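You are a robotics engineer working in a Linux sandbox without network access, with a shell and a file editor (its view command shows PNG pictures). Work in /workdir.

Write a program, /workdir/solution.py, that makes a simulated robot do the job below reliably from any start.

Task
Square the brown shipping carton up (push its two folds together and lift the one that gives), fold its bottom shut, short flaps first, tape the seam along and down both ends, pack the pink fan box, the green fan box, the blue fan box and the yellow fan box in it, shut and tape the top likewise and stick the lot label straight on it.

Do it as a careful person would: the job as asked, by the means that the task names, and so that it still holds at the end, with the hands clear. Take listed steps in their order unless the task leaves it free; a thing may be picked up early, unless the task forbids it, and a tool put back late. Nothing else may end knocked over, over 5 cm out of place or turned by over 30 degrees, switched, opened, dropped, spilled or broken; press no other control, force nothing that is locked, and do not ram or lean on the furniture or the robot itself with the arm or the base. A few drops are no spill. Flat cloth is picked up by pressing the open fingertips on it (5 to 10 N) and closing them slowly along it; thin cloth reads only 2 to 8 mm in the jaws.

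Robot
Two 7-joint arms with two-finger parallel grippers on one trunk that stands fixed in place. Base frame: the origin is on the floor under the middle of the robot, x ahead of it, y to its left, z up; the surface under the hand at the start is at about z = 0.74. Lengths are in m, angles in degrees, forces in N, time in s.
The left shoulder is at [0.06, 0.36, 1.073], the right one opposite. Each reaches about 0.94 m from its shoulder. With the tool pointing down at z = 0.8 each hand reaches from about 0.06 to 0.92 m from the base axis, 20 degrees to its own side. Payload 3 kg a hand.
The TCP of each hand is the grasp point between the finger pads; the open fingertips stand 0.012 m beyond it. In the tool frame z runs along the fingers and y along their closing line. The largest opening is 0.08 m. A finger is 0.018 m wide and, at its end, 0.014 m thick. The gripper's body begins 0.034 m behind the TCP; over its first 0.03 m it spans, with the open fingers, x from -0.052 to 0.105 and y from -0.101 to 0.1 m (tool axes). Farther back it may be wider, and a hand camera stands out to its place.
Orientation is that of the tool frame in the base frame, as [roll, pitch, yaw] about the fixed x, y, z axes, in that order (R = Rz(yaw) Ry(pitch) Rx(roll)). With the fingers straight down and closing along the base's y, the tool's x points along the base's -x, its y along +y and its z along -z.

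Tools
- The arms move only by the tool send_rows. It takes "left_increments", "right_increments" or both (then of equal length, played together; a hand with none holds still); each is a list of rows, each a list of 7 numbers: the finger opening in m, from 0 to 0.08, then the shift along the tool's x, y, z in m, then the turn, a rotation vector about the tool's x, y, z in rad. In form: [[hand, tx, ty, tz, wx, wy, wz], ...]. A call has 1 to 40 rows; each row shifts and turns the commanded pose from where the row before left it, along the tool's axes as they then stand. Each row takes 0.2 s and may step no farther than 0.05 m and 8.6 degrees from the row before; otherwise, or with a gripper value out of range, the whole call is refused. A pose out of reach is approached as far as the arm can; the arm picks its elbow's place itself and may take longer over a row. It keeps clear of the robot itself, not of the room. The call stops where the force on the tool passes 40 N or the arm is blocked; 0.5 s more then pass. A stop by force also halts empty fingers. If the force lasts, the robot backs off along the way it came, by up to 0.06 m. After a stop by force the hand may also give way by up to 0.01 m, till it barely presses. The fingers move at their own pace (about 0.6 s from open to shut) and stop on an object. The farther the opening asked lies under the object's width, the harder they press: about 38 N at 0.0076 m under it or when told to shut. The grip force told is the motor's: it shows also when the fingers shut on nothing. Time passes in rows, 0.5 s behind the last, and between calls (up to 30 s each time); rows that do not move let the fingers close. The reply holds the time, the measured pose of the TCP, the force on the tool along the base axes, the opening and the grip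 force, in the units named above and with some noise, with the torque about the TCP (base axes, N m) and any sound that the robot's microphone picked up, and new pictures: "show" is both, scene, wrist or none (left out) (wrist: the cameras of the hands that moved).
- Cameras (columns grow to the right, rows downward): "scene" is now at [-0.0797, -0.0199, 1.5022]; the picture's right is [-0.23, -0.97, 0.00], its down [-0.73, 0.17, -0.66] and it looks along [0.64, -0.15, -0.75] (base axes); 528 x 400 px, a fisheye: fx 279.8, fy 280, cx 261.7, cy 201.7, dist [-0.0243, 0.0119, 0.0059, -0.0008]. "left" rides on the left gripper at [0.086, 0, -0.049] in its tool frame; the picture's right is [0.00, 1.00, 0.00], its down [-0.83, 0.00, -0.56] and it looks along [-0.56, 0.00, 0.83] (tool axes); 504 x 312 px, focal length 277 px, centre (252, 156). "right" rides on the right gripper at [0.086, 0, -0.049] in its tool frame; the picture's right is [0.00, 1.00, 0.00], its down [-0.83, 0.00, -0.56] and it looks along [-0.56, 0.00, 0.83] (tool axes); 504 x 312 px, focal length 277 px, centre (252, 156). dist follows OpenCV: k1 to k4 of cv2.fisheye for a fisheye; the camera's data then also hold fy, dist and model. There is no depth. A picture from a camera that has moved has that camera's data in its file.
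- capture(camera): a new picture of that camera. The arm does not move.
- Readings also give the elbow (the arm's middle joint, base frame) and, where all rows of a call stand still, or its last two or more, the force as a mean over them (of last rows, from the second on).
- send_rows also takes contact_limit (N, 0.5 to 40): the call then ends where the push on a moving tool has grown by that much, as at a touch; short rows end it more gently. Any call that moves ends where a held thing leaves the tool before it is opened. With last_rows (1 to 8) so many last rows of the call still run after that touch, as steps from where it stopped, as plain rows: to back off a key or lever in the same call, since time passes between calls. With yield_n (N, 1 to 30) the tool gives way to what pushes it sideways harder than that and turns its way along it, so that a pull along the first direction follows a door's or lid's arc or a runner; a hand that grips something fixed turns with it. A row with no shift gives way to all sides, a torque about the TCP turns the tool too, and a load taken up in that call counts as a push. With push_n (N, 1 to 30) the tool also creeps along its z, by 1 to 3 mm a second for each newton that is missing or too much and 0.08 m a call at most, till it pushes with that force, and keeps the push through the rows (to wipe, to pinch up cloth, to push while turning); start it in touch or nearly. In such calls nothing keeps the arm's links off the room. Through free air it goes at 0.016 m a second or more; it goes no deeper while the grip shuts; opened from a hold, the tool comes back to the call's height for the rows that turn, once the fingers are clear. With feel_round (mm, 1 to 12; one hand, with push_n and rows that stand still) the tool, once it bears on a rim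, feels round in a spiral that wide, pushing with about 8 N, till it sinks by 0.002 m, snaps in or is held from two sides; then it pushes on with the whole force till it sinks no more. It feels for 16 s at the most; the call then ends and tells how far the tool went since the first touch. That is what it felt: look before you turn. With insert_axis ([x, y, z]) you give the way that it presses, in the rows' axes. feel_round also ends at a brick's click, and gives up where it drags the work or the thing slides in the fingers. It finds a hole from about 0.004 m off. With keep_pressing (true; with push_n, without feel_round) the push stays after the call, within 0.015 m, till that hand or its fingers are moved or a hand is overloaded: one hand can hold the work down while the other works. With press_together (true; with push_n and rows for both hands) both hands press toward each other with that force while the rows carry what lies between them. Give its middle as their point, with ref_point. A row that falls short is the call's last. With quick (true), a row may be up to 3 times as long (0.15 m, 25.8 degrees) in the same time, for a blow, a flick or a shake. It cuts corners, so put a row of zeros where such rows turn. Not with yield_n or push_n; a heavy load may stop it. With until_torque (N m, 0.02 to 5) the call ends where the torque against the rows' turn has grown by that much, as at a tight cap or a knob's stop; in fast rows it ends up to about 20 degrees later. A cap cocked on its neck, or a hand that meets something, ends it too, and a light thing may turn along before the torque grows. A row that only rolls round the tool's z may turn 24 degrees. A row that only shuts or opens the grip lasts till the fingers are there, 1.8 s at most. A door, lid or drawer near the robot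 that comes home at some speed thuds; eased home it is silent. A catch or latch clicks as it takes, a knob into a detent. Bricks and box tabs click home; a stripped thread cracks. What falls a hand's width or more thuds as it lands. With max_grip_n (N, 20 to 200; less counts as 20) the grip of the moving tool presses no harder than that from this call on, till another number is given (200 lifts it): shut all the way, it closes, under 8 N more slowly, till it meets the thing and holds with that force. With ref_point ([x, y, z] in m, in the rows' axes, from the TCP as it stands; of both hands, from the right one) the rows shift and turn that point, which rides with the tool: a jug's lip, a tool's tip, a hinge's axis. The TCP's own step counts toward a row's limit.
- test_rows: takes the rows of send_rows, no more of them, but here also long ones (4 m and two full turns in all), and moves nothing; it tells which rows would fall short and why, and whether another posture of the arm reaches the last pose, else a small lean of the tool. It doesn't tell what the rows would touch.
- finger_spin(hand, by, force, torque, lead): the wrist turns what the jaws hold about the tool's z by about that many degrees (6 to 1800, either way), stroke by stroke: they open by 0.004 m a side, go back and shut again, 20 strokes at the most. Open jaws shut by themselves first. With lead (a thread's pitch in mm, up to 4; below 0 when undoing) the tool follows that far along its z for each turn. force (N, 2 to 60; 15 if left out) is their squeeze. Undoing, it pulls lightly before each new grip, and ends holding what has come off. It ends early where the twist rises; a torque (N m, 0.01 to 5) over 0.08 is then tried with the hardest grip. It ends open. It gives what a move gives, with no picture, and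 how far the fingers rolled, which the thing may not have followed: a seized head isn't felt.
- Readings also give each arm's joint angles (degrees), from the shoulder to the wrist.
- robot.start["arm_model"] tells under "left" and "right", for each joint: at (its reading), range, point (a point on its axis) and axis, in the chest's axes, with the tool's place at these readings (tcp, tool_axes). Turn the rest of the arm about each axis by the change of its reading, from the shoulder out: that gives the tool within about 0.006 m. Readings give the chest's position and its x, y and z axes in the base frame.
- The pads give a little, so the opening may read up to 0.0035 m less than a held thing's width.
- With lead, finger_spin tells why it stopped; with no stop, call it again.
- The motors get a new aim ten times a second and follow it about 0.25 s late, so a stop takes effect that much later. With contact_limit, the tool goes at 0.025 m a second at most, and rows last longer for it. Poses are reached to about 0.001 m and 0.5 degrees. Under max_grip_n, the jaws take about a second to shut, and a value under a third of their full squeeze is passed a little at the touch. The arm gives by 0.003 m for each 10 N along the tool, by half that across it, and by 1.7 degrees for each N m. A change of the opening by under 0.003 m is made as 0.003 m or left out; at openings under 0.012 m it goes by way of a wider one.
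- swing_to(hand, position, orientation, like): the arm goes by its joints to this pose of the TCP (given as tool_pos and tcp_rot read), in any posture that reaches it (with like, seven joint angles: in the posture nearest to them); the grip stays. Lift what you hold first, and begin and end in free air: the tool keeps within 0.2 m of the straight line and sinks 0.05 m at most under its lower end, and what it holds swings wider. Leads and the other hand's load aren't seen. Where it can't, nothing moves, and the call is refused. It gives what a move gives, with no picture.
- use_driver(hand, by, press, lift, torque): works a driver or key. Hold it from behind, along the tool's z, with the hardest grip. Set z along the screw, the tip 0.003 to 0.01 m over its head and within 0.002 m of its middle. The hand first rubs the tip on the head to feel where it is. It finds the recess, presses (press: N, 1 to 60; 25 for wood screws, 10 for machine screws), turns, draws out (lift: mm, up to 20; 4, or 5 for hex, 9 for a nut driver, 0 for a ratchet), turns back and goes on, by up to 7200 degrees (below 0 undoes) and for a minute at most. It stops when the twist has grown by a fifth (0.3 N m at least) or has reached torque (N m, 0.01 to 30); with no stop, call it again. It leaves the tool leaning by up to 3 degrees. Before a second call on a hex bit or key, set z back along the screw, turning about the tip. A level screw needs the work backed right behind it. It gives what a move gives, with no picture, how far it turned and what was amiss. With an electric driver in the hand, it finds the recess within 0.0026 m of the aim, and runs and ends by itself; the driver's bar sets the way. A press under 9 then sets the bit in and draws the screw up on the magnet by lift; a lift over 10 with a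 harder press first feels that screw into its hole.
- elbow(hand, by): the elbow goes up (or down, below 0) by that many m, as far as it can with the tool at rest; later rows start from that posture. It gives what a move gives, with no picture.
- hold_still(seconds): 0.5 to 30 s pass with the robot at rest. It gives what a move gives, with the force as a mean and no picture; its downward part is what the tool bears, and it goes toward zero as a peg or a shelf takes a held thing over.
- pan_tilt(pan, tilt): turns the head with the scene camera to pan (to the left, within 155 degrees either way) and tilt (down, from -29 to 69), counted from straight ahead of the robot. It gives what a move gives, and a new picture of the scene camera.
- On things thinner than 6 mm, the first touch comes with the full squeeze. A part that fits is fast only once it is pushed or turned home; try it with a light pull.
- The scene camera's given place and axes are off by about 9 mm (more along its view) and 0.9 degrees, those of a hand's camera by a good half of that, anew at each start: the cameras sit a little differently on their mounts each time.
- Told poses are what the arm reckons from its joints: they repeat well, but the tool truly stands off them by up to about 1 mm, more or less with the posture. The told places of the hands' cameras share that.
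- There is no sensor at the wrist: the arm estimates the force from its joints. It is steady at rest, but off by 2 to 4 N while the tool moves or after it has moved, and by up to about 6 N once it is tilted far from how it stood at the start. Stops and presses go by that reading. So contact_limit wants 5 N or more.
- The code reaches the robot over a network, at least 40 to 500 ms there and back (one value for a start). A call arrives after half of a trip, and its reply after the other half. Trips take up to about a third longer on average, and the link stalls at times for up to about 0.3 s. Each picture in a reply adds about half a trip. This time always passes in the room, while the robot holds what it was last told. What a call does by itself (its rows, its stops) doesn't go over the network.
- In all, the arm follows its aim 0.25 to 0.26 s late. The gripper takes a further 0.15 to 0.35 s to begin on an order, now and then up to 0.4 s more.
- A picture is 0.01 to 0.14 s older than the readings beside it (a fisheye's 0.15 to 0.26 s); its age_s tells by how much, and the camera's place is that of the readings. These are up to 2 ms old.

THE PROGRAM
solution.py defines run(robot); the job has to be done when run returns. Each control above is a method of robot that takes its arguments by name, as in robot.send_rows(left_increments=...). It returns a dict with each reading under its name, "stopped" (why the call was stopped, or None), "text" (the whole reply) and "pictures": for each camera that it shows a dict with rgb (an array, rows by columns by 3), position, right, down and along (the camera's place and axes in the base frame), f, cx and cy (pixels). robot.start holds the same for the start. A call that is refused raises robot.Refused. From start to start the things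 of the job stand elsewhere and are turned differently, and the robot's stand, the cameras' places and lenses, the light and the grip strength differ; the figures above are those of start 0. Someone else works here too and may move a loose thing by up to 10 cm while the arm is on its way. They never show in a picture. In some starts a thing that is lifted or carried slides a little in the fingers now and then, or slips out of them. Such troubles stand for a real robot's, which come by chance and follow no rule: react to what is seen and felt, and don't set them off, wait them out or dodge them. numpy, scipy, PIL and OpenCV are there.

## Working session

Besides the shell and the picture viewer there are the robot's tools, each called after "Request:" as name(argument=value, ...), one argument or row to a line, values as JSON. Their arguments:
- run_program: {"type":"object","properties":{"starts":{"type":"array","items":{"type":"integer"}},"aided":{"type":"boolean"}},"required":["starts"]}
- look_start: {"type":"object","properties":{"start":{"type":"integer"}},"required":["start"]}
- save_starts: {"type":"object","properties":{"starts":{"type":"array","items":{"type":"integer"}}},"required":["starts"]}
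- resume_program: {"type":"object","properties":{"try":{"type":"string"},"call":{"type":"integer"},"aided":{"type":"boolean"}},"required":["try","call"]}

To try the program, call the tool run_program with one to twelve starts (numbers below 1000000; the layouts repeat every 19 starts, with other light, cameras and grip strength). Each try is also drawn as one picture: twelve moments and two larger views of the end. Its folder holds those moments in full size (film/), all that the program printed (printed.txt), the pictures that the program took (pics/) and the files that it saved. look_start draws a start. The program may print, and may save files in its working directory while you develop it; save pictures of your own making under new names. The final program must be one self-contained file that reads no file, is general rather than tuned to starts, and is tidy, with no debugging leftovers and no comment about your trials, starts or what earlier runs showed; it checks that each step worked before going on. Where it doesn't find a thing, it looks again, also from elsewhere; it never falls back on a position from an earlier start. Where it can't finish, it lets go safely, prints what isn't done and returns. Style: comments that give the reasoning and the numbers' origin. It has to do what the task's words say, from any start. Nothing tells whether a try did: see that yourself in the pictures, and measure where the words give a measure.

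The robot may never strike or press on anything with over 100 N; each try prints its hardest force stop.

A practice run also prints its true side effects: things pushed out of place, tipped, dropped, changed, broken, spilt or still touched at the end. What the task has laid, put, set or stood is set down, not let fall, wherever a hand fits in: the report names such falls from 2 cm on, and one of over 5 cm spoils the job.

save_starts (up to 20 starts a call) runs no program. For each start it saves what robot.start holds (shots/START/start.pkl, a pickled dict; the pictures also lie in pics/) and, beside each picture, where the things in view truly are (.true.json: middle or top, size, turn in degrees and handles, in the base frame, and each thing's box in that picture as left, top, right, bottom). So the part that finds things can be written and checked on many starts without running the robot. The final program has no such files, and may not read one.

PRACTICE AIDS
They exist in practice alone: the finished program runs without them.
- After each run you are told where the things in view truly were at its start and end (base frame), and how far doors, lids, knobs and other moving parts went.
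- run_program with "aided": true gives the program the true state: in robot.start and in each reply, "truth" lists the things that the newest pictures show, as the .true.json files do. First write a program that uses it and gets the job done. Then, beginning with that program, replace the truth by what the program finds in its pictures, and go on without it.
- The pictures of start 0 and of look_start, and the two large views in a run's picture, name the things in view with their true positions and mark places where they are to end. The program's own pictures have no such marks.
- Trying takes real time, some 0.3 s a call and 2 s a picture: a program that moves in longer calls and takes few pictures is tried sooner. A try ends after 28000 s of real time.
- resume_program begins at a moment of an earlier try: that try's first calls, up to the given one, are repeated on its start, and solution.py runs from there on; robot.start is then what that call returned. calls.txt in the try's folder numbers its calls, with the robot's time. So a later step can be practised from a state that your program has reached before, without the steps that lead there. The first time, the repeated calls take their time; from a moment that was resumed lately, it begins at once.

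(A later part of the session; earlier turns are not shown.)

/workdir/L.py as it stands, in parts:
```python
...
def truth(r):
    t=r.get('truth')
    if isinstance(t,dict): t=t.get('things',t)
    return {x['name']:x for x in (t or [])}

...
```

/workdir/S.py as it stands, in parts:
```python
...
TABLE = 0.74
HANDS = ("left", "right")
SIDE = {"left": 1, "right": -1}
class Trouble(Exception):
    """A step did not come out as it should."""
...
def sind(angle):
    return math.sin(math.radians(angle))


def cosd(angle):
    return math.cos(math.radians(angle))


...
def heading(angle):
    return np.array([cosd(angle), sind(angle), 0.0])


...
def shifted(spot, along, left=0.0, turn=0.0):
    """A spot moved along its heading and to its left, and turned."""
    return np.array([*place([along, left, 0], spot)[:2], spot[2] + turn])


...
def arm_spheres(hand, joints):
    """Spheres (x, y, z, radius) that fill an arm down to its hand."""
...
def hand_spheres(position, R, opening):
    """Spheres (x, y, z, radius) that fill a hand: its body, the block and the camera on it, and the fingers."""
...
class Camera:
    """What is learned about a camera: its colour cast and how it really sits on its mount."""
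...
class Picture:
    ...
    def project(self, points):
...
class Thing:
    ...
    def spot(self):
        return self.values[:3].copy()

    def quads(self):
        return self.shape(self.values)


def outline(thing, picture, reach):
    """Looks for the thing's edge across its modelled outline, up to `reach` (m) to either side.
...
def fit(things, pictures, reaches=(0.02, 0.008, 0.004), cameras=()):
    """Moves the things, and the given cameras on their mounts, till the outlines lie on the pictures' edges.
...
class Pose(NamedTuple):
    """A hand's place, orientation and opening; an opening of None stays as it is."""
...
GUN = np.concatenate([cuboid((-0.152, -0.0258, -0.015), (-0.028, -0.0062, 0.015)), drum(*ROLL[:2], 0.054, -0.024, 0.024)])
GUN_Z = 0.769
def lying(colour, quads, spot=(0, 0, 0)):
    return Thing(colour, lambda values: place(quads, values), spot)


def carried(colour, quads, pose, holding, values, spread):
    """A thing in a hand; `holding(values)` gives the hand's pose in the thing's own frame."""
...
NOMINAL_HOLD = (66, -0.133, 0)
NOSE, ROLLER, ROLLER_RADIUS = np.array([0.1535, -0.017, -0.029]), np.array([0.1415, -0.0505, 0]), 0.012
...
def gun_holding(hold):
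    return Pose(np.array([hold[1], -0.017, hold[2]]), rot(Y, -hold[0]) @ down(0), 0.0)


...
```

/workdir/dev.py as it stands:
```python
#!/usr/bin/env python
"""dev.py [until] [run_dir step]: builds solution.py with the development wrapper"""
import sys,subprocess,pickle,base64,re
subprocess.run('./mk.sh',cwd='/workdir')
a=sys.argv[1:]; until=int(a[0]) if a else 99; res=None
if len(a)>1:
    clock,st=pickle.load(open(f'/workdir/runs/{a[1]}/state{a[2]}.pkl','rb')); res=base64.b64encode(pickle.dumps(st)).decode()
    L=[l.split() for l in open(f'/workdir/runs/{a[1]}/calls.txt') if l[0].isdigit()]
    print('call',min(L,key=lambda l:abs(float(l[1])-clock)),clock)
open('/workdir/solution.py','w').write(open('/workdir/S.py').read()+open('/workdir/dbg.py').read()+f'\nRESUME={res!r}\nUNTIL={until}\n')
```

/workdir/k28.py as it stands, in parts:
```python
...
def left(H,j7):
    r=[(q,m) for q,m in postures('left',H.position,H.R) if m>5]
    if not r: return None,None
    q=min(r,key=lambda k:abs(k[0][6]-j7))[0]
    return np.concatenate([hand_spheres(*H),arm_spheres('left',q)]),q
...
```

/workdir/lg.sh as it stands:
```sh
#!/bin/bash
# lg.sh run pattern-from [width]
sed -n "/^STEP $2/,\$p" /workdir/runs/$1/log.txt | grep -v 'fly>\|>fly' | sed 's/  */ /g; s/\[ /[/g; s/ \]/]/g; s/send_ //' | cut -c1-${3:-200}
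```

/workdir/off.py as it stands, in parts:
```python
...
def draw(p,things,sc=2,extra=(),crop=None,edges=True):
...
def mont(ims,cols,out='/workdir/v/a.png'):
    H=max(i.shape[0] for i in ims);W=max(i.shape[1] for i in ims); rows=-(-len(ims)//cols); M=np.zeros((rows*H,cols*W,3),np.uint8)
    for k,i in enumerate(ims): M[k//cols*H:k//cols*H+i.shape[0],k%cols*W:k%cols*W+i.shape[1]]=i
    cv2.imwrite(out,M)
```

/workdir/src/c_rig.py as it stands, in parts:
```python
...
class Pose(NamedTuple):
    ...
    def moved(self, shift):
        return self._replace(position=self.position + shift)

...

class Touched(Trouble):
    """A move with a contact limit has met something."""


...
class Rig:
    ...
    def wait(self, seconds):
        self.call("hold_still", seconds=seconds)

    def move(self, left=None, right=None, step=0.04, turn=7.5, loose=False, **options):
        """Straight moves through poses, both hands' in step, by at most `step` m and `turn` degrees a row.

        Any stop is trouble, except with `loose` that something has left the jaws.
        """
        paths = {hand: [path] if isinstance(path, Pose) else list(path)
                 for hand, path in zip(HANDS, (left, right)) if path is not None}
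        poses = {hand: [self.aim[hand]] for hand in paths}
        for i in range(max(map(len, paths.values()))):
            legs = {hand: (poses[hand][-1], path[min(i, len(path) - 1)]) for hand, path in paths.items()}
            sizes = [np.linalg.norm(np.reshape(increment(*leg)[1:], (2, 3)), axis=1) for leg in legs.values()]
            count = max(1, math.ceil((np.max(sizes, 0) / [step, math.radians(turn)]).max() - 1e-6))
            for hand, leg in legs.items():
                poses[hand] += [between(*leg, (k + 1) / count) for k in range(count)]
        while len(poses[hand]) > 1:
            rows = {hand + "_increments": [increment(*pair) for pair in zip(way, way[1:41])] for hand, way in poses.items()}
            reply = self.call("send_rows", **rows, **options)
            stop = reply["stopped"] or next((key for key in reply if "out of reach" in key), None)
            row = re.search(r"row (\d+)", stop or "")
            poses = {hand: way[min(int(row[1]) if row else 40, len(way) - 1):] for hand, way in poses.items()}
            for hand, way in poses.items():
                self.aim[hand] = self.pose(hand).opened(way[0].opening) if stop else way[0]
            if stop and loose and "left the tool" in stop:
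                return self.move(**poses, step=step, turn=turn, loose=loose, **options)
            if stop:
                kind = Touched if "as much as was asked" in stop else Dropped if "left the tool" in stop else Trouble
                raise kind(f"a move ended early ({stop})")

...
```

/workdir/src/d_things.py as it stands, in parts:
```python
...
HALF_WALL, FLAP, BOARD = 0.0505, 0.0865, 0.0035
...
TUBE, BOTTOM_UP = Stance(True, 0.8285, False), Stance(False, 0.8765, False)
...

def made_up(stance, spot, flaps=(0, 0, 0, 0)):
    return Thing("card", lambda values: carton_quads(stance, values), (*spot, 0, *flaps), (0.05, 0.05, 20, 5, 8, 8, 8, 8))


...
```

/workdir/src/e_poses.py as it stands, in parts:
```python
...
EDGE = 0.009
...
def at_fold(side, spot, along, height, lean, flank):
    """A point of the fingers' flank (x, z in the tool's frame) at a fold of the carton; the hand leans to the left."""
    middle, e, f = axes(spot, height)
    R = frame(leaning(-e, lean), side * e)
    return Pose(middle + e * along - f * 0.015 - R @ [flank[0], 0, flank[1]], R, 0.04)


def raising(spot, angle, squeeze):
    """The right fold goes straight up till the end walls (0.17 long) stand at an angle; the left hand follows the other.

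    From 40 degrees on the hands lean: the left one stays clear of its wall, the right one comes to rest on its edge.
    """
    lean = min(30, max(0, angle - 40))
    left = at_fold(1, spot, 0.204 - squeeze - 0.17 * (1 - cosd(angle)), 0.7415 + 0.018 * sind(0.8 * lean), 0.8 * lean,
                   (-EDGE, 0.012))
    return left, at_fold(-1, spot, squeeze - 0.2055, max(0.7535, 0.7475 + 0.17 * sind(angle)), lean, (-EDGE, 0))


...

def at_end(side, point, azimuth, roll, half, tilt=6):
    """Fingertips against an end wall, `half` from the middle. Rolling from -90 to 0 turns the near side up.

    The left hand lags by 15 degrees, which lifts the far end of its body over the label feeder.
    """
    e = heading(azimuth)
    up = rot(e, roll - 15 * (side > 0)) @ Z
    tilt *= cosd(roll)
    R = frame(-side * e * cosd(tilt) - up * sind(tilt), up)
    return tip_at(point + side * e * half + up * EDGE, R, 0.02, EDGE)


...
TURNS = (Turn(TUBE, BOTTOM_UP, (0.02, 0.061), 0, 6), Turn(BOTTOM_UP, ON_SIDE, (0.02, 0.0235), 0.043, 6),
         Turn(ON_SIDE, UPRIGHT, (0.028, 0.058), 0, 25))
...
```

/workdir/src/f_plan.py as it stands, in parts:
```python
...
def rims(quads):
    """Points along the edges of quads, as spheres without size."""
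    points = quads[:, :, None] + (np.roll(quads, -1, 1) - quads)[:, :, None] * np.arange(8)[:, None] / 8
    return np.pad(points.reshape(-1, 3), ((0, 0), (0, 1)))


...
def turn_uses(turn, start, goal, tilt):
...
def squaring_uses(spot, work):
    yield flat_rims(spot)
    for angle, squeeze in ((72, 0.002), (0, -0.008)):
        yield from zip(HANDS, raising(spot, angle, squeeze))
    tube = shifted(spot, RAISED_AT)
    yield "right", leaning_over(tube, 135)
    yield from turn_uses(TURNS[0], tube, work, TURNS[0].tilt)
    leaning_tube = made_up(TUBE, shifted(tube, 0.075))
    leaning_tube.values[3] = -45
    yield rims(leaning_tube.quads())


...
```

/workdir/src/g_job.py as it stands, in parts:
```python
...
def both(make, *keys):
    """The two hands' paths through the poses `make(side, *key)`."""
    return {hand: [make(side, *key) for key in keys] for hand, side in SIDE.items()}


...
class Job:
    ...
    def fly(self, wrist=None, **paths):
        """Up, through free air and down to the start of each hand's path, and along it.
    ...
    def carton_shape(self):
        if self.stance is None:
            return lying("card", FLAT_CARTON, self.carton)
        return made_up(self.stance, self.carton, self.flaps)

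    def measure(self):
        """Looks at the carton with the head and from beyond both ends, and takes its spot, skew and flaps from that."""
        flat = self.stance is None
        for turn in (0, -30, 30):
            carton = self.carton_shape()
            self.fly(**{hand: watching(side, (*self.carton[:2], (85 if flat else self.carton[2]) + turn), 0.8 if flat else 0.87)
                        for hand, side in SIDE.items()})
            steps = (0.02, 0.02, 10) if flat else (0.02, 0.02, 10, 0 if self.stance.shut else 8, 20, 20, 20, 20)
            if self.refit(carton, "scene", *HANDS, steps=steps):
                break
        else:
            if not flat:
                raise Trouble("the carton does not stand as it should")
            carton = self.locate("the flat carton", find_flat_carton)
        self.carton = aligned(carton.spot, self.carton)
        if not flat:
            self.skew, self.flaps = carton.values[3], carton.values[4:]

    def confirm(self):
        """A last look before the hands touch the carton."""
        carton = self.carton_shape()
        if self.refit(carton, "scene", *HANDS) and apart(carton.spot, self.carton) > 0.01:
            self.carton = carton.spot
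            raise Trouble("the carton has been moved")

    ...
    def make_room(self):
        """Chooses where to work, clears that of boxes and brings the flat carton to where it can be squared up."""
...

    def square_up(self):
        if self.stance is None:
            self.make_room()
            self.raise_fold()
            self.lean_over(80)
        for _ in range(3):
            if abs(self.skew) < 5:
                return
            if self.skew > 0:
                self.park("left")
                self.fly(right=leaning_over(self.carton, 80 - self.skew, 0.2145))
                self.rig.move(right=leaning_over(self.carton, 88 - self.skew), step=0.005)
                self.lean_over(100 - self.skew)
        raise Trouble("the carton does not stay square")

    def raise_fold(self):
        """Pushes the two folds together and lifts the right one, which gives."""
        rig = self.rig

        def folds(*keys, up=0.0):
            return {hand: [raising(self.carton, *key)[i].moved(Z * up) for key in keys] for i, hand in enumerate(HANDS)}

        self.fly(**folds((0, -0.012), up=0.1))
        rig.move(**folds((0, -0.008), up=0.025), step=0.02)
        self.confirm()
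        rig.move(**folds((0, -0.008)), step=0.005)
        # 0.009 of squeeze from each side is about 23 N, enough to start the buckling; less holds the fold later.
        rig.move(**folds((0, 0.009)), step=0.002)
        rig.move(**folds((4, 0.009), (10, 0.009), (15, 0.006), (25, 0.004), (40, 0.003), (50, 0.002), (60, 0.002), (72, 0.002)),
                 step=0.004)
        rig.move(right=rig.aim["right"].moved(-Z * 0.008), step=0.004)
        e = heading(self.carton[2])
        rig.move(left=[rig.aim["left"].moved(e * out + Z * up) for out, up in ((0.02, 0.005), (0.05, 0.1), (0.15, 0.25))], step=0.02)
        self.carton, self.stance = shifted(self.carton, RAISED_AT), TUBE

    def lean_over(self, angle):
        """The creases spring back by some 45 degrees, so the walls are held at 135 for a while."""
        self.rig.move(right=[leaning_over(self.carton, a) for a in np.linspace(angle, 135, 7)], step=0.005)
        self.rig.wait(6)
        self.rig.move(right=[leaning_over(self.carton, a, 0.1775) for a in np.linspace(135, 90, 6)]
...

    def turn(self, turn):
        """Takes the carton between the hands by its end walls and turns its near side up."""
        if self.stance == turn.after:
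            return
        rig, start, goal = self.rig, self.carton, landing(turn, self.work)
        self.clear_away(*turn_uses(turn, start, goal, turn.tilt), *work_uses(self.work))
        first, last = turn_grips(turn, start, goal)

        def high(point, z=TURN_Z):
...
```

View /workdir/runs/064_start4/film/09_168s.png

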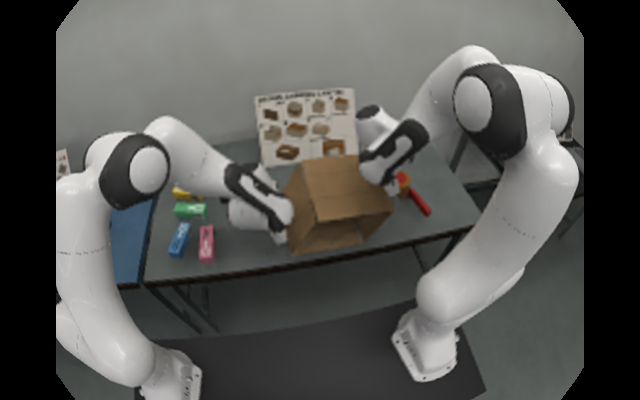

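```bash
cd /workdir && python - <<'EOF'
import re
p='src/e_poses.py'; s=open(p).read()
a=s.index('def raising('); b=s.index('def at_end(')
s=s[:a]+'''END_WALL, RAISED = 0.17, 72  # up to this angle of the end walls the left fingertips have room at the lower fold


def lower_wall(angle):
    """How far along the flat carton's e the lower wall's middle lies once the end walls stand at an angle."""
    return 0.0815 - END_WALL * (1 - cosd(min(angle, RAISED)))


def leaning_over(spot, angle, radius=0.1695):
    """The right hand on the tube's upper right edge, with the end walls at an angle; `spot` is the flat carton's.

    The fingers just touch at a radius of 0.1745 round the lower right edge; less presses the tube onto the table.
    """
    along = lower_wall(RAISED) - 0.12 - radius * cosd(angle - 4)
    return at_fold(-1, spot, along, TABLE + BOARD + radius * sind(angle - 4), 30, (0, 0))


def raising(side, spot, angle, squeeze, up=0.0):
    """The right fold goes straight up while the left hand follows the other; beyond RAISED it goes over to the left.

    From 40 degrees on the hands lean: the left one stays clear of its wall, the right one comes to rest on its edge.
    Past 81 degrees the left hand backs off, but still keeps the tube from sliding away.
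    """
    lean = min(30, max(0, angle - 40))
    if side > 0:
        along = lower_wall(angle) + 0.1225 + 0.0014 * max(0, angle - 81)
        pose = at_fold(1, spot, along, 0.7415 + 0.018 * sind(0.8 * lean), 0.8 * lean, (-EDGE, 0.012))
    elif angle <= RAISED:
        pose = at_fold(-1, spot, -0.2055, max(0.7535, 0.7475 + END_WALL * sind(angle)), lean, (-EDGE, 0))
    else:
        pose = leaning_over(spot, angle)
    return pose.moved(Z * up - side * squeeze * heading(spot[2]))


'''+s[b:]
open(p,'w').write(s)

p='src/f_plan.py'; s=open(p).read()
a=s.index('    for angle, squeeze in ((72, 0.002)'); b=s.index('    yield from turn_uses(TURNS[0], tube')
s=s[:a]+'''    for (hand, side), key in itertools.product(SIDE.items(), ((RAISED, 0.002), (0, -0.008))):
        yield hand, raising(side, spot, *key)
    yield "right", leaning_over(spot, 135)
    tube = shifted(spot, lower_wall(RAISED))
'''+s[b:]
open(p,'w').write(s)

p='src/g_job.py'; s=open(p).read()
a=s.index('    def square_up(self):'); b=s.index('    def turn(self, turn):')
s=s[:a]+'''    def square_up(self):
        """The creases spring back by some 45 degrees, so the walls are bent to 135, or farther if that was too little."""
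        if self.stance is None:
            self.make_room()
        bend = 135
        for _ in range(4):
            if self.stance and self.skew < 5:
                return
            self.raise_fold(bend)
            if self.skew < 20:
                bend = min(155, bend + self.skew)
        raise Trouble("the carton does not stay square")

    def raise_fold(self, bend):
        """Pushes the two folds together and lifts the right one, which gives; a leaning tube is taken up where it stands."""
        rig, start, flat = self.rig, 0, self.carton
        if self.stance:
            start = 90 - self.skew
            flat = shifted(self.carton, END_WALL / 2 * cosd(start) - lower_wall(start))

        def folds(*keys):
            return both(raising, *[(flat, *key) for key in keys])

        self.fly(**folds((start, -0.014, 0.1), (start, -0.012, 0.025)))
        self.confirm()
        rig.move(**folds((start, -0.008)), step=0.005)
        # 0.009 of squeeze from each side is about 23 N, enough to start the buckling; less holds the fold later.
        rig.move(**folds((start, np.interp(start, (10, 25, 76), (0.009, 0.004, 0)))), step=0.002)
        way = ((4, 0.009), (10, 0.009), (15, 0.006), (25, 0.004), (40, 0.003), (50, 0.002), (60, 0.002), (RAISED, 0.002),
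               (76, 0), (82, 0), (90, 0), (102, 0))
        rig.move(**folds(*[key for key in way if key[0] > start]), step=0.004)
        self.carton, self.stance, self.skew = shifted(flat, lower_wall(RAISED)), TUBE, 0
        rig.move(left=[raising(1, flat, 102, -out, up) for out, up in ((0.02, 0.01), (0.05, 0.1), (0.13, 0.25))], step=0.02)
        rig.move(right=[leaning_over(flat, a) for a in np.linspace(102, bend, 6)], step=0.005)
        rig.wait(6)
        rig.move(right=[leaning_over(flat, a, 0.1775) for a in np.linspace(bend, 90, 6)] + [leaning_over(flat, 80, 0.2145)], step=0.006)
        self.measure()

'''+s[b:]
s=s.replace('''        return made_up(self.stance, self.carton, self.flaps)
''','''        return made_up(self.stance, self.carton, self.flaps, self.skew)
''')
s=s.replace('''        for turn in (0, -30, 30):
            carton = self.carton_shape()
''','''        for turn in (0, -30, 30):
            if turn and self.stance == TUBE:
                self.skew = 50 - turn * 2 / 3  # it may have sunk back
            carton = self.carton_shape()
''')
open(p,'w').write(s)

p='src/d_things.py'; s=open(p).read()
s=s.replace('def made_up(stance, spot, flaps=(0, 0, 0, 0)):','def made_up(stance, spot, flaps=(0, 0, 0, 0), skew=0):').replace('(*spot, 0, *flaps), (0.05','(*spot, skew, *flaps), (0.05')
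open(p,'w').write(s)
p='src/f_plan.py'; s=open(p).read()
s=s.replace('''    leaning_tube = made_up(TUBE, shifted(tube, 0.075))
    leaning_tube.values[3] = -45
    yield rims(leaning_tube.quads())
''','''    yield rims(made_up(TUBE, shifted(tube, 0.075), skew=-45).quads())
''')
open(p,'w').write(s)

p='src/c_rig.py'; s=open(p).read()
s=s.replace('''            count = max(1, math.ceil((np.max(sizes, 0) / [step, math.radians(turn)]).max() - 1e-6))
''','''            sinking = [start.position[2] - goal.position[2] for start, goal in legs.values() if goal.position[2] < 1.05]
            count = max(1, math.ceil(max(*np.max(sizes, 0) / [step, math.radians(turn)], max(sinking, default=0) / SINK) - 1e-6))
''')
s=s.replace('''class Touched(Trouble):''','''# Among the things a hand sinks by no more than this a row: with the stop's delay, a blow then stays under 85 N.
SINK = 0.011


class Touched(Trouble):''')
open(p,'w').write(s)
EOF
grep -n RAISED_AT src/*.py; ./dev.py 99 064_start4 1
```

```text
call ['34', '60.1', 's', 'send_rows'] 60.1
```

Request:
resume_program(
  try="064_start4",
  call=34,
  aided=true,
)

```text
start 4: the program ran to its end; ended at 431 s after 144 calls; force stops 0; side effects: none; picture: runs/065_start4/film.png
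truly, at the start (base frame, m): brown shipping carton middle [0.545, -0.085, 0.742], turned -90.0 degrees; pink fan box middle [0.51, 0.115, 0.759], turned 0.0 degrees; brown shipping carton inside top [0.5, -0.085, 0.828], turned -90.0 degrees; green fan box middle [0.643, 0.307, 0.759], turned 76.0 degrees; blue fan box middle [0.512, 0.334, 0.759], turned 163.0 degrees; yellow fan box middle [0.744, 0.33, 0.759], turned -110.0 degrees; lot label middle [0.695, 0.13, 0.815], turned -90.0 degrees; brown shipping carton left wall middle [0.545, -0.05, 0.749], turned to 2.0 degrees (shut 90.0, open 0.0); brown shipping carton left bottom flap middle [0.455, -0.05, 0.749], turned to 0.0 degrees (shut 90.0, open 0.0); brown shipping carton front bottom flap middle [0.451, -0.085, 0.742], turned to 0.0 degrees (shut 90.0, open 0.0); brown shipping carton left top flap middle [0.635, -0.05, 0.749], turned to 0.0 degrees (shut 90.0, open 0.0); brown shipping carton back wall middle [0.545, -0.255, 0.752], turned to 178.0 degrees (shut 90.0, open 0.0); brown shipping carton front top flap middle [0.639, -0.085, 0.742], turned to 0.0 degrees (shut 90.0, open 0.0); brown shipping carton back bottom flap middle [0.451, -0.255, 0.752], turned to 0.0 degrees (shut 90.0, open 0.0); brown shipping carton back top flap middle [0.639, -0.255, 0.752], turned to 0.0 degrees (shut 90.0, open 0.0); label feeder middle [0.721, 0.13, 0.777], turned -90.0 degrees
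truly, at the end (base frame, m): brown shipping carton middle [0.397, -0.179, 0.876], turned -100.0 degrees; pink fan box middle [0.478, 0.231, 0.759], turned 0.0 degrees; brown shipping carton inside top [0.483, -0.195, 0.921], turned -100.0 degrees; green fan box middle [0.643, 0.307, 0.759], turned 76.0 degrees; blue fan box middle [0.512, 0.334, 0.759], turned 163.0 degrees; yellow fan box middle [0.744, 0.33, 0.759], turned -110.0 degrees; lot label middle [0.695, 0.13, 0.815], turned -90.0 degrees; brown shipping carton right wall middle [0.461, -0.317, 0.876], turned to 88.1 degrees (shut 90.0, open 0.0); brown shipping carton right bottom flap middle [0.469, -0.275, 0.923], turned to 90.5 degrees (shut 90.0, open 0.0); brown shipping carton front bottom flap middle [0.429, -0.185, 0.956], turned to 47.7 degrees (shut 90.0, open 0.0)
truly, parts that move: brown shipping carton left wall turns from 90 (shut) to 0 (open) degrees: 2 at the start, 2 to 134.4 on the way, 88.1 at the end; brown shipping carton left bottom flap turns from 90 (shut) to 0 (open) degrees: 0 at the start, 0 to 154.6 on the way, 94.3 at the end; brown shipping carton front bottom flap turns from 90 (shut) to 0 (open) degrees: 0 at the start, 0 to 81.7 on the way, 47.7 at the end; brown shipping carton left top flap turns from 90 (shut) to 0 (open) degrees: 0 at the start, 0 to 0 on the way, 0 at the end; brown shipping carton back wall turns from 90 (shut) to 0 (open) degrees: 178 at the start, 45.6 to 178 on the way, 91.9 at the end; brown shipping carton front top flap turns from 90 (shut) to 0 (open) degrees: 0 at the start, 0 to 1.8 on the way, 0.8 at the end; brown shipping carton back bottom flap turns from 90 (shut) to 0 (open) degrees: 0 at the start, 0 to 81.4 on the way, 47.5 at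 the end; brown shipping carton back top flap turns from 90 (shut) to 0 (open) degrees: 0 at the start, -0.5 to 1.5 on the way, 1.1 at the end
TROUBLE in 5 tape the bottom : the tape gun does not sit in the hand as it should
```

```bash
cd /workdir && ./lg.sh 065_start4 1 230 | sed -n '/raise_fold/,$p' | sed 's/ J\[[^]]*\]//g' | grep -v "^FIT \(pink\|green\|blue\|yellow\)" | cut -c1-215
```

```text
 161.7 square_up>raise_fold:1527 L [0.515 0.057 0.754] F[-1 3 -1] o0.040 R [0.515 -0.384 0.754] F[0 -1 0] o0.040 
 164.4 square_up>raise_fold:1529 L [0.516 0.05 0.754] F[-4 28 4] o0.040 R [0.514 -0.377 0.754] F[1 -23 -2] o0.040 
 173.3 square_up>raise_fold:1532 L [0.515 -0.033 0.756] F[0 7 -3] o0.040 R [0.515 -0.375 0.899] F[1 -4 0] o0.040 
 180.4 square_up>raise_fold:1532 L [0.516 -0.033 0.757] F[0 7 -4] o0.040 R [0.516 -0.294 0.915] F[0 -2 11] o0.040 
 184.6 square_up>raise_fold:1534 L [0.515 0.096 1.007] F[1 2 -2] o0.040 
 189.6 square_up>raise_fold:1535 R [0.515 -0.207 0.87] F[2 -2 0] o0.040 
 196.6 hold_ square_up>raise_fold:1536 L [0.515 0.096 1.006] F[1 2 -2] o0.040 R [0.515 -0.207 0.87] F[2 -2 0] o0.040 
 204.7 square_up>raise_fold:1537 R [0.515 -0.369 0.95] F[0 -2 -1] o0.040 
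FIT card ['p014_s', 'p015_l', 'p016_r'] [0.5287 -0.1892 89.7443 -1.0678 2.4514 1.8377 1.9503 2.3492] m0.88 n635 | true [0.53, -0.19, 0.742] -90.0 0 bbf=0.0 btf=0.0 bw=89.0 fbf=0.0 ftf=0.0 lbf=0.0 ltf=0.0 lw=91.0 rbf
STEP 2 stand it bottom up 213.2 cpu 4 carton [0.5287 -0.1892 89.7443] work [0.478 -0.2 80.]
FIT card ['p018_s', 'p019_l', 'p020_r'] [0.5281 -0.1884 89.1867 -2.152 6.4229 2.9909 1.0338 1.2805] m0.81 n216 | true [0.53, -0.19, 0.742] -90.0 0 bbf=0.0 btf=0.0 bw=89.0 fbf=0.0 ftf=0.0 lbf=0.0 ltf=0.0 lw=91.0 rbf=
 235.9 run>turn:1553 L [0.51 -0.047 0.89] F[0 5 -1] o0.021 R [0.508 -0.332 0.89] F[1 -2 -2] o0.020 
 237.8 run>turn:1556 L [0.511 -0.054 0.89] F[-2 16 3] o0.020 R [0.509 -0.326 0.89] F[0 -14 -1] o0.019 
 239.2 run>turn:1559 L [0.511 -0.054 0.908] F[2 14 -6] o0.020 R [0.508 -0.325 0.908] F[1 -14 -3] o0.019 
 246.5 run>turn:1562 L [0.564 -0.076 0.933] F[2 12 -2] o0.020 R [0.515 -0.345 0.933] F[-2 -10 -2] o0.020 
 249.8 run>turn:1563 L [0.564 -0.076 0.899] F[1 14 3] o0.020 R [0.516 -0.345 0.9] F[1 -13 2] o0.020 
 251.4 run>turn:1565 L [0.563 -0.07 0.898] F[0 1 -2] o0.021 R [0.513 -0.352 0.898] F[0 -1 -2] o0.020 
 253.9 run>turn:1567 L [0.574 0.002 1.106] F[0 2 -2] o0.021 R [0.501 -0.423 1.107] F[1 0 -2] o0.020 
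FIT card ['p021_s', 'p022_l', 'p023_r'] [0.4827 -0.1968 79.6153 -3.7528 7.1332 -1.9941 -1.2857 2.0524] m0.78 n561 | true [0.394, -0.185, 0.876] -100.0 90 bbf=0.0 btf=0.0 bw=89.9 fbf=0.0 ftf=1.8 lbf=0.0 ltf=0.0 lw=90
STEP 3 fold the short bottom flaps 263.9 cpu 5 carton [0.4827 -0.1968 79.6153] work [0.478 -0.2 80.]
FIT card ['p024_s', 'p025_l', 'p026_r'] [0.4753 -0.2 79.5787 -0.6403 -0.0797 6.0115 2.1204 -0.8291] m0.73 n227 | true [0.394, -0.185, 0.876] -100.0 90 bbf=0.0 btf=-0.5 bw=89.9 fbf=0.0 ftf=1.8 lbf=0.0 ltf=0.0 lw=90.1
 281.8 run>fold_short_flaps:1580 L [0.529 -0.088 0.94] F[0 -1 2] o0.080 R [0.489 -0.315 0.937] F[0 1 3] o0.080 
 285.9 run>fold_short_flaps:1582 L [0.532 -0.066 0.897] F[-1 -3 -2] o0.080 R [0.484 -0.338 0.896] F[2 5 -1] o0.080 
 298.9 hold_ run>fold_short_flaps:1583 L [0.532 -0.065 0.896] F[-1 -3 -2] o0.080 R [0.484 -0.338 0.896] F[2 4 -1] o0.080 
 302.4 run>fold_short_flaps:1584 L [0.53 -0.087 0.946] F[-1 2 -2] o0.080 R [0.488 -0.316 0.945] F[0 -1 -1] o0.080 
 304.2 run>fold_short_flaps:1585 L [0.536 -0.057 1.085] F[-1 2 -2] o0.080 R [0.483 -0.346 1.084] F[0 1 0] o0.080 
FIT card ['p027_s', 'p028_l', 'p029_r'] [0.4835 -0.1995 79.7693 -0.9789 84.7991 -1.7466 90. 2.2211] m0.68 n475 | true [0.395, -0.184, 0.876] -100.0 90 bbf=0.0 btf=0.6 bw=90.4 fbf=0.0 ftf=1.8 lbf=94.3 ltf=0.0 lw=89.6
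STEP 4 fold the long bottom flaps 313.3 cpu 5 carton [0.4835 -0.1995 79.7693] work [0.478 -0.2 80.]
 335.7 run>fold_long_flaps:1614 L [0.444 -0.193 0.951] F[-8 4 5] o0.059 R [0.522 -0.206 0.951] F[5 -3 4] o0.059 
 346.5 hold_ fold_long_flaps>release_long_flaps:1601 L [0.444 -0.193 0.95] F[-7 3 4] o0.060 R [0.522 -0.206 0.95] F[4 -2 3] o0.059 
 350.7 fold_long_flaps>release_long_flaps:1603 L [0.438 -0.068 1.048] F[-1 0 -2] o0.060 R [0.528 -0.33 1.049] F[0 0 -1] o0.059 
FIT card ['p030_s', 'p031_l', 'p032_r'] [0.482 -0.199 80.0299 3.6044 92.6568 48.7594 88.8308 49.2908] m0.77 n606 | true [0.397, -0.179, 0.876] -100.0 90 bbf=47.5 btf=0.6 bw=91.9 fbf=47.7 ftf=1.8 lbf=94.3 ltf=0.0 lw=
STEP 5 tape the bottom 361.2 cpu 5 carton [0.482 -0.199 80.0299] work [0.478 -0.2 80.]
 375.2 tape>pick_gun:1658 R [0.462 -0.552 0.92] F[-1 -1 -2] o0.050 
FIT gun ['p033_r', 'p034_s'] [0.5893 -0.5112 10.2399] m0.90 n221 | true [0.589, -0.511, 0.769] 10.0 0 
 379.6 tape>pick_gun:1658 R [0.462 -0.551 0.814] F[0 -1 0] o0.050 
FIT gun ['p035_r', 'p036_s'] [0.5882 -0.5112 10.1839] m0.93 n109 | true [0.589, -0.511, 0.769] 10.0 0 
 383.8 tape>pick_gun:1667 R [0.462 -0.55 0.768] F[0 -2 -1] o0.050 
 387.8 tape>pick_gun:1668 R [0.462 -0.551 0.768] F[1 -2 -1] o0.022 
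 394.4 tape>pick_gun:1669 R [0.565 -0.533 0.965] F[-2 -1 0] o0.022 
 396.5 tape>pick_gun:1670 R [0.565 -0.532 0.965] F[-3 -1 0] o0.022 
 398.3 run>tape:1721 R [0.565 -0.533 1.024] F[0 1 -5] o0.022 
 401.8 run>tape:1722 R [0.312 -0.577 1.211] F[2 0 -6] o0.022 
FIT gun ['p037_r', 'p038_s', 'p039_l'] [62.7715 -0.1362 0.0047] m0.44 n85 | true [0.323, -0.486, 1.112] 83.0 91 
 408.0 tape>return_gun:1685 R [0.565 -0.532 0.984] F[0 0 -5] o0.022 
 409.9 tape>return_gun:1686 R [0.564 -0.533 0.968] F[-2 0 -1] o0.022 
 411.9 tape>return_gun:1687 R [0.564 -0.532 0.968] F[-2 0 0] o0.022 
 418.7 tape>return_gun:1688 R [0.46 -0.551 0.771] F[-5 -1 5] o0.022 
 422.0 tape>return_gun:1689 R [0.461 -0.55 0.772] F[0 0 -1] o0.050 
 424.8 return_gun>rise:1259 R [0.459 -0.552 1.099] F[0 0 -2] o0.050 
TROUBLE the tape gun does not sit in the hand as it should Traceback (most recent call last):
 File "solution.py", line 1902, in run
 try: job.attempt(step) if hasattr(job, 'attempt') else step()
 ~~~~^^
 File "solution.py", line 1723, in tape
 hold = self.measure_hold(hold)
 File "solution.py", line 1679, in measure_hold
 raise Trouble("the tape gun does not sit in the hand as it should")
<run_path>.Trouble: the tape gun does not sit in the hand as it should
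```

```bash
cd /workdir && cat off.py
```

```text
from S import *
import pickle,glob,json
np.set_printoptions(precision=4, suppress=True, linewidth=200)
def start_pics(s):
    st=pickle.load(open(f'/workdir/shots/{s}/start.pkl','rb'))
    sp=np.concatenate([arm_spheres(h,st[h+'_joint angles']) for h in HANDS]+[hand_spheres(np.array(st[h+'_tool_pos']),down(0),0.08) for h in HANDS])
    return {n:Picture(Camera(n),d,sp) for n,d in st['pictures'].items()}
def run_pics(d,cams=None,sel='*'):
    cams=cams or {n:Camera(n) for n in('scene','left','right')}; out=[]
    for f in sorted(glob.glob(f'{d}/p{sel}_*.pkl')):
        k=pickle.load(open(f,'rb')); sp=np.concatenate([arm_spheres(h,k['joints'][h]) for h in HANDS]+[hand_spheres(*k['pose'][h]) for h in HANDS])
        p=Picture(cams[k['name']],k['data'],sp); p.k=k; p.tag=f.split('/')[-1][:-4]; t=k['truth'] or []
        p.truth={x['name']:x for x in (t['things'] if isinstance(t,dict) else t)}; out.append(p)
    return out,cams
def draw(p,things,sc=2,extra=(),crop=None,edges=True):
    im=cv2.resize(p.data['rgb'][:,:,::-1],None,fx=sc,fy=sc,interpolation=cv2.INTER_CUBIC)
    cl=cv2.resize(p.clear,None,fx=sc,fy=sc,interpolation=cv2.INTER_NEAREST); im[cl==0]=im[cl==0]*0.6
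    T=lambda uv:np.int32(((uv+0.5)*sc-0.5)*8)
    for t in things:
        for q in t.quads():
            r=(q[:,None]+(np.roll(q,-1,0)-q)[:,None]*np.arange(4)[:,None]/4).reshape(-1,3); cv2.polylines(im,[T(p.project(r))],True,(255,255,0),1,cv2.LINE_AA,3)
        if edges and t.colour!='dark':
            n,E=outline(t,p,0.006)
            if E:
                for uv in E[4]: cv2.circle(im,tuple(int(v) for v in T(uv)),8,(0,0,255),-1,cv2.LINE_AA,3)
    for P in extra: cv2.polylines(im,[T(p.project(P))],False,(0,255,0),1,cv2.LINE_AA,3)
    if crop: im=im[int(crop[1]*sc):int(crop[3]*sc),int(crop[0]*sc):int(crop[2]*sc)]
    cv2.putText(im,getattr(p,'tag',''),(3,14),0,0.5,(0,255,255),1)
    return im
def mont(ims,cols,out='/workdir/v/a.png'):
    H=max(i.shape[0] for i in ims);W=max(i.shape[1] for i in ims); rows=-(-len(ims)//cols); M=np.zeros((rows*H,cols*W,3),np.uint8)
    for k,i in enumerate(ims): M[k//cols*H:k//cols*H+i.shape[0],k%cols*W:k%cols*W+i.shape[1]]=i
    cv2.imwrite(out,M)
```

```bash
cd /workdir && cat >> off.py <<'EOF'
def load(run,*nums):
    """pictures by number, with the cameras as they were known then"""
    out=[]
    for n in nums:
        f=glob.glob(f'/workdir/runs/{run}/p{n:03d}_*.pkl')[0]; k=pickle.load(open(f,'rb'))
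        c=Camera(k['name']); c.cast,c.error=k['cams'][k['name']]
        sp=np.concatenate([arm_spheres(h,k['joints'][h]) for h in HANDS]+[hand_spheres(*k['pose'][h]) for h in HANDS])
        p=Picture(c,k['data'],sp); p.k=k; p.tag=f.split('/')[-1][:-4]; t=k['truth'] or []
        p.truth={x['name']:x for x in (t['things'] if isinstance(t,dict) else t)}; out.append(p)
    return out
EOF
cat > k31.py <<'EOF'
from off import *
P=load('065_start4',37,38,39)
gun=carried('gun',GUN,Pose(*P[0].k['pose']['right']),gun_holding,NOMINAL_HOLD,(6,0.006,0.004))
fit([gun],P,(0.03,0.012,0.005,0.003)); print(gun.values,gun.match,gun.evidence)
for p in P: print(p.tag,outline(gun,p,0.003)[0], p.truth.get('red tape gun'))
mont([draw(p,[gun],1.3) for p in P],2)
EOF
python k31.py
```

```text
[62.7715 -0.1362  0.0047] 0.4358974358974359 85
p037_right 73 {'name': 'red tape gun', 'centre': [0.323, -0.486, 1.112], 'size': [0.307, 0.125, 0.058], 'yaw': 82.0, 'tilt': 91, 'foot_top_z': [0.95, 1.274], 'handles': [[0.314, -0.554, 1.178]]}
p038_scene 127 {'name': 'red tape gun', 'centre': [0.322, -0.486, 1.112], 'size': [0.307, 0.125, 0.058], 'yaw': 83.0, 'tilt': 91, 'foot_top_z': [0.95, 1.274], 'handles': [[0.313, -0.553, 1.179]]}
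p039_left 0 {'name': 'red tape gun', 'centre': [0.323, -0.486, 1.112], 'size': [0.307, 0.125, 0.058], 'yaw': 83.0, 'tilt': 91, 'foot_top_z': [0.95, 1.274], 'handles': [[0.313, -0.554, 1.178]]}
```

View /workdir/v/a.png

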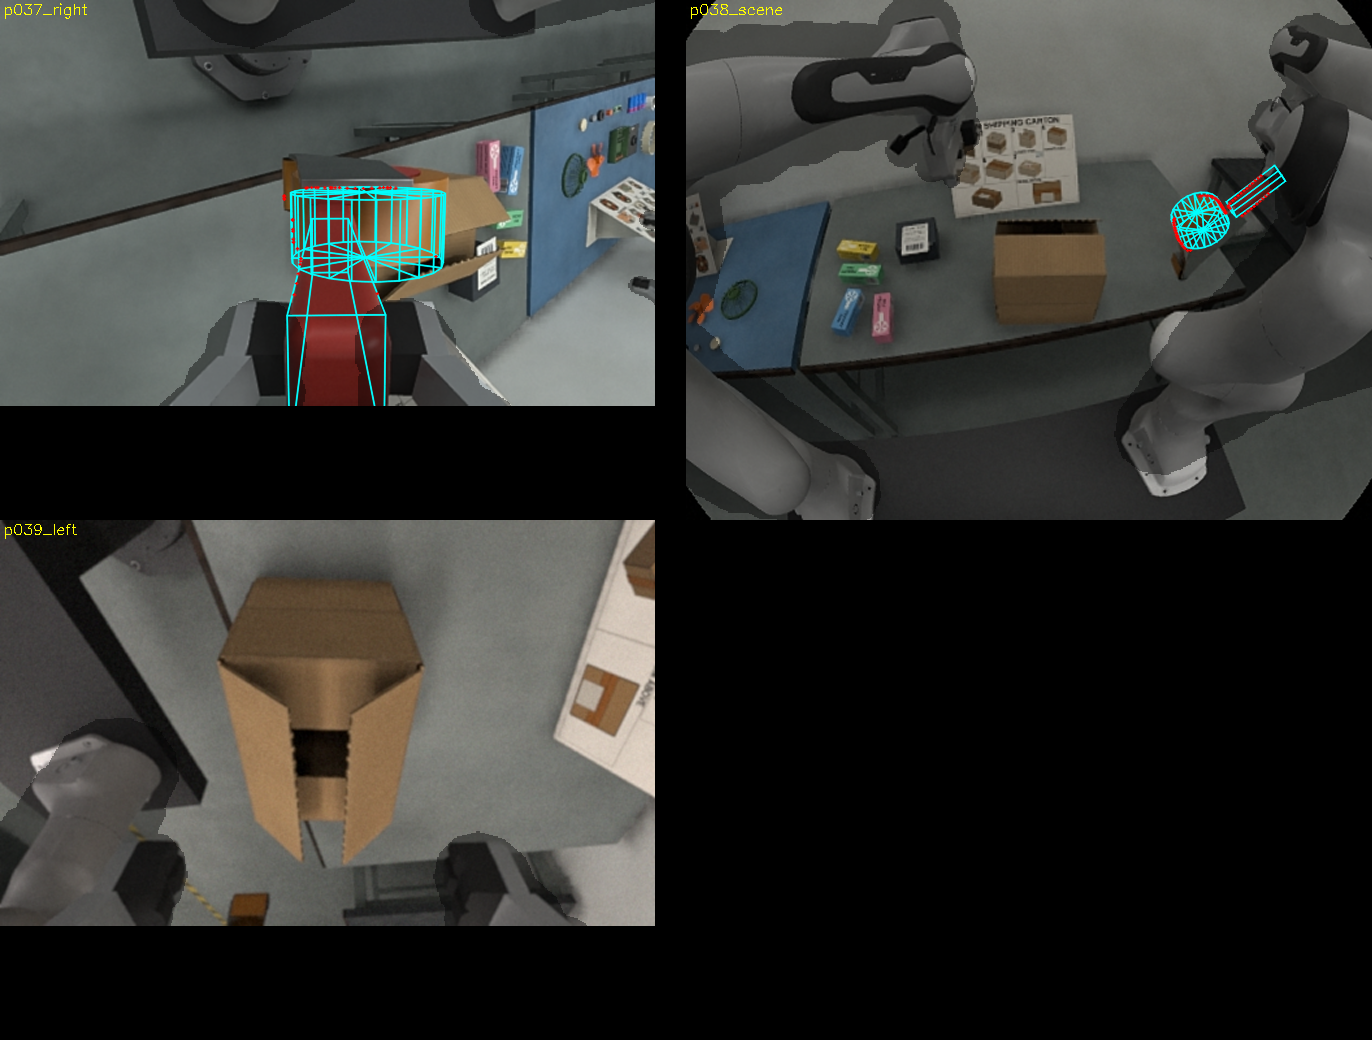

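```bash
cd /workdir && cat > k31.py <<'EOF'
from off import *
P=load('065_start4',37,38,39)
pose=Pose(*P[0].k['pose']['right'])
gun=carried('gun',GUN,pose,gun_holding,NOMINAL_HOLD,(6,0.006,0.004))
fit([gun],P,(0.03,0.012,0.005,0.003)); print(gun.values,gun.match,gun.evidence)
c=np.mean([p.truth['red tape gun']['centre'] for p in P],0); h=np.mean([p.truth['red tape gun']['handles'][0] for p in P],0)
print('truth in tool',(c-pose.position)@pose.R,(h-pose.position)@pose.R)
for v in (gun.values,NOMINAL_HOLD):
    H=gun_holding(v); print(v,(np.array([[0,0,0],[-0.094,-0.016,0],ROLLER])-H.position)@H.R)
G=load('065_start4',33)[0]; print(G.truth['red tape gun'])
mont([draw(P[1],[],6,crop=(340,100,480,230)),draw(G,[],2)],2)
EOF
python k31.py
```

```text
[62.7715 -0.1362  0.0047] 0.4358974358974359 85
truth in tool [-0.0471  0.0181  0.1254] [-0.0129  0.0001  0.0384]
[62.7715 -0.1362  0.0047] [[-0.0581  0.017   0.1233]
 [-0.0151  0.001   0.0397]
 [-0.1229 -0.0335  0.2491]]
(66, -0.133, 0) [[-0.0541  0.017   0.1215]
 [-0.0159  0.001   0.0356]
 [-0.1116 -0.0335  0.2508]]
{'name': 'red tape gun', 'centre': [0.589, -0.511, 0.769], 'size': [0.307, 0.125, 0.058], 'yaw': 10.0, 'tilt': 0, 'foot_top_z': [0.74, 0.798], 'handles': [[0.5, -0.544, 0.769]]}
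```

View /workdir/v/a.png

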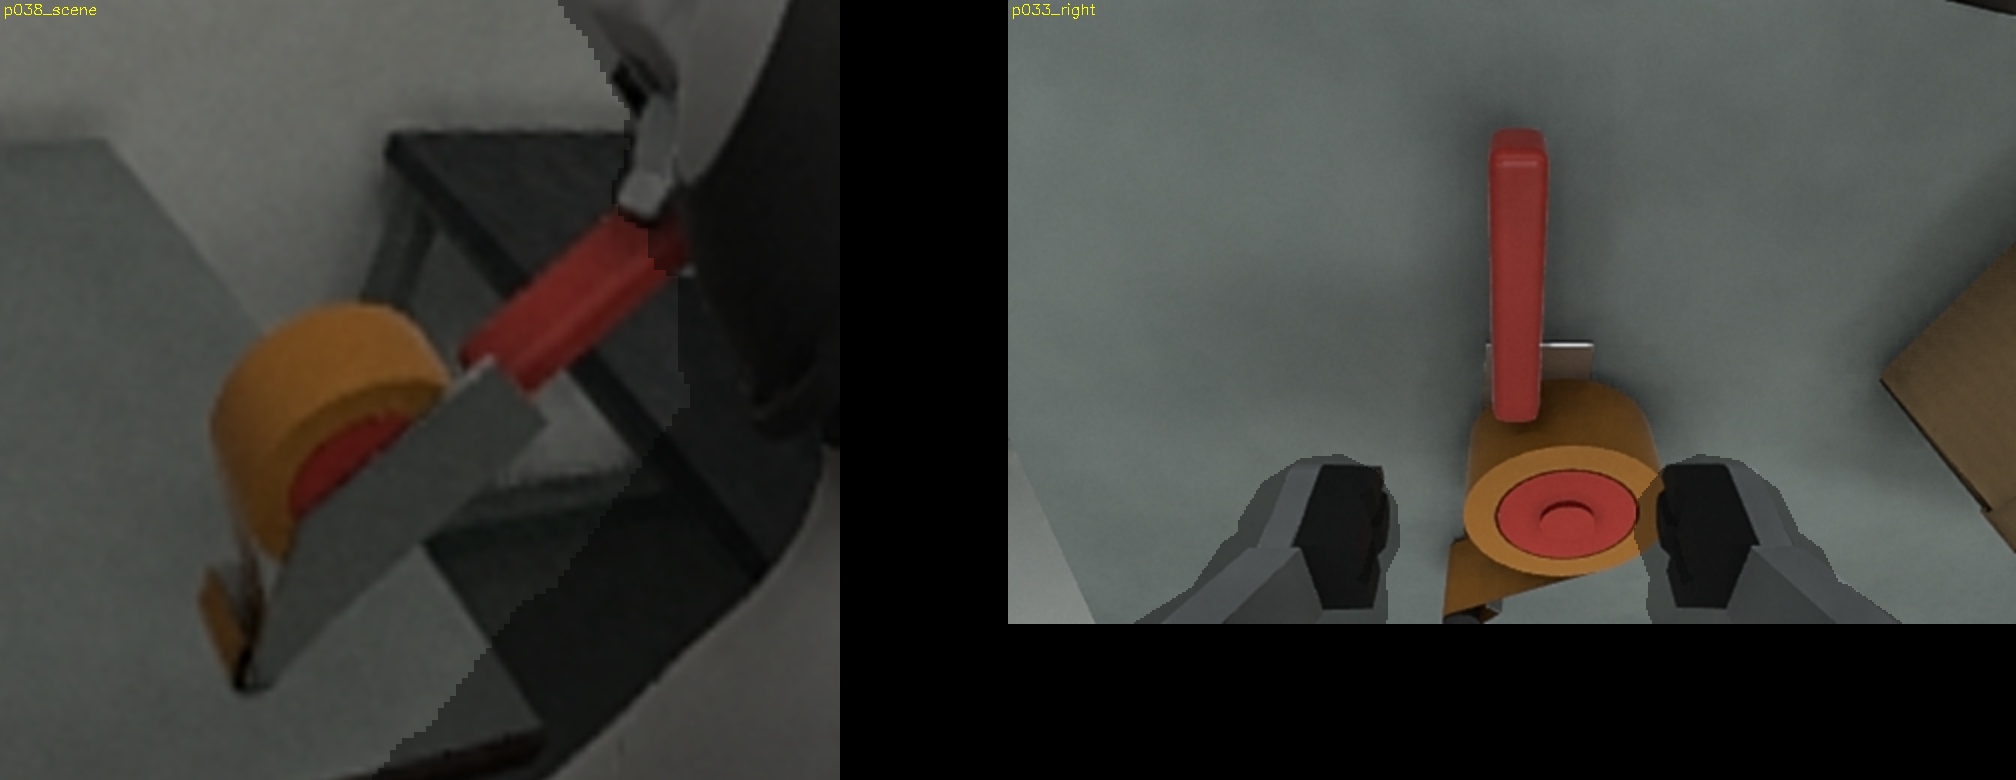

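```bash
cd /workdir && cat > k31.py <<'EOF'
from off import *
P=load('065_start4',33)+load('064_start4',4,5,6)
STRIP=np.array([[(0.0775,0.045,-0.024),(0.0775,0.045,0.024),(0.1507,-0.0428,0.024),(0.1507,-0.0428,-0.024)]])
c=pickle.load(open('runs/065_start4/p033_right.pkl','rb'))['cams']['right']
for p in P: p.camera.error=c[1]
g=lying('gun',np.concatenate([GUN,STRIP])+Z*GUN_Z,(0.589,-0.511,10.2))
ims=[]
for p in P:
    u,v=p.project(np.array([0.62,-0.5,0.77])); u=np.clip(u,90,414); v=np.clip(v,70,242)
    ims.append(draw(p,[g],4,crop=(u-90,v-70,u+90,v+70),edges=False))
mont(ims,2)
EOF
python k31.py
```

```text
(no output)
```

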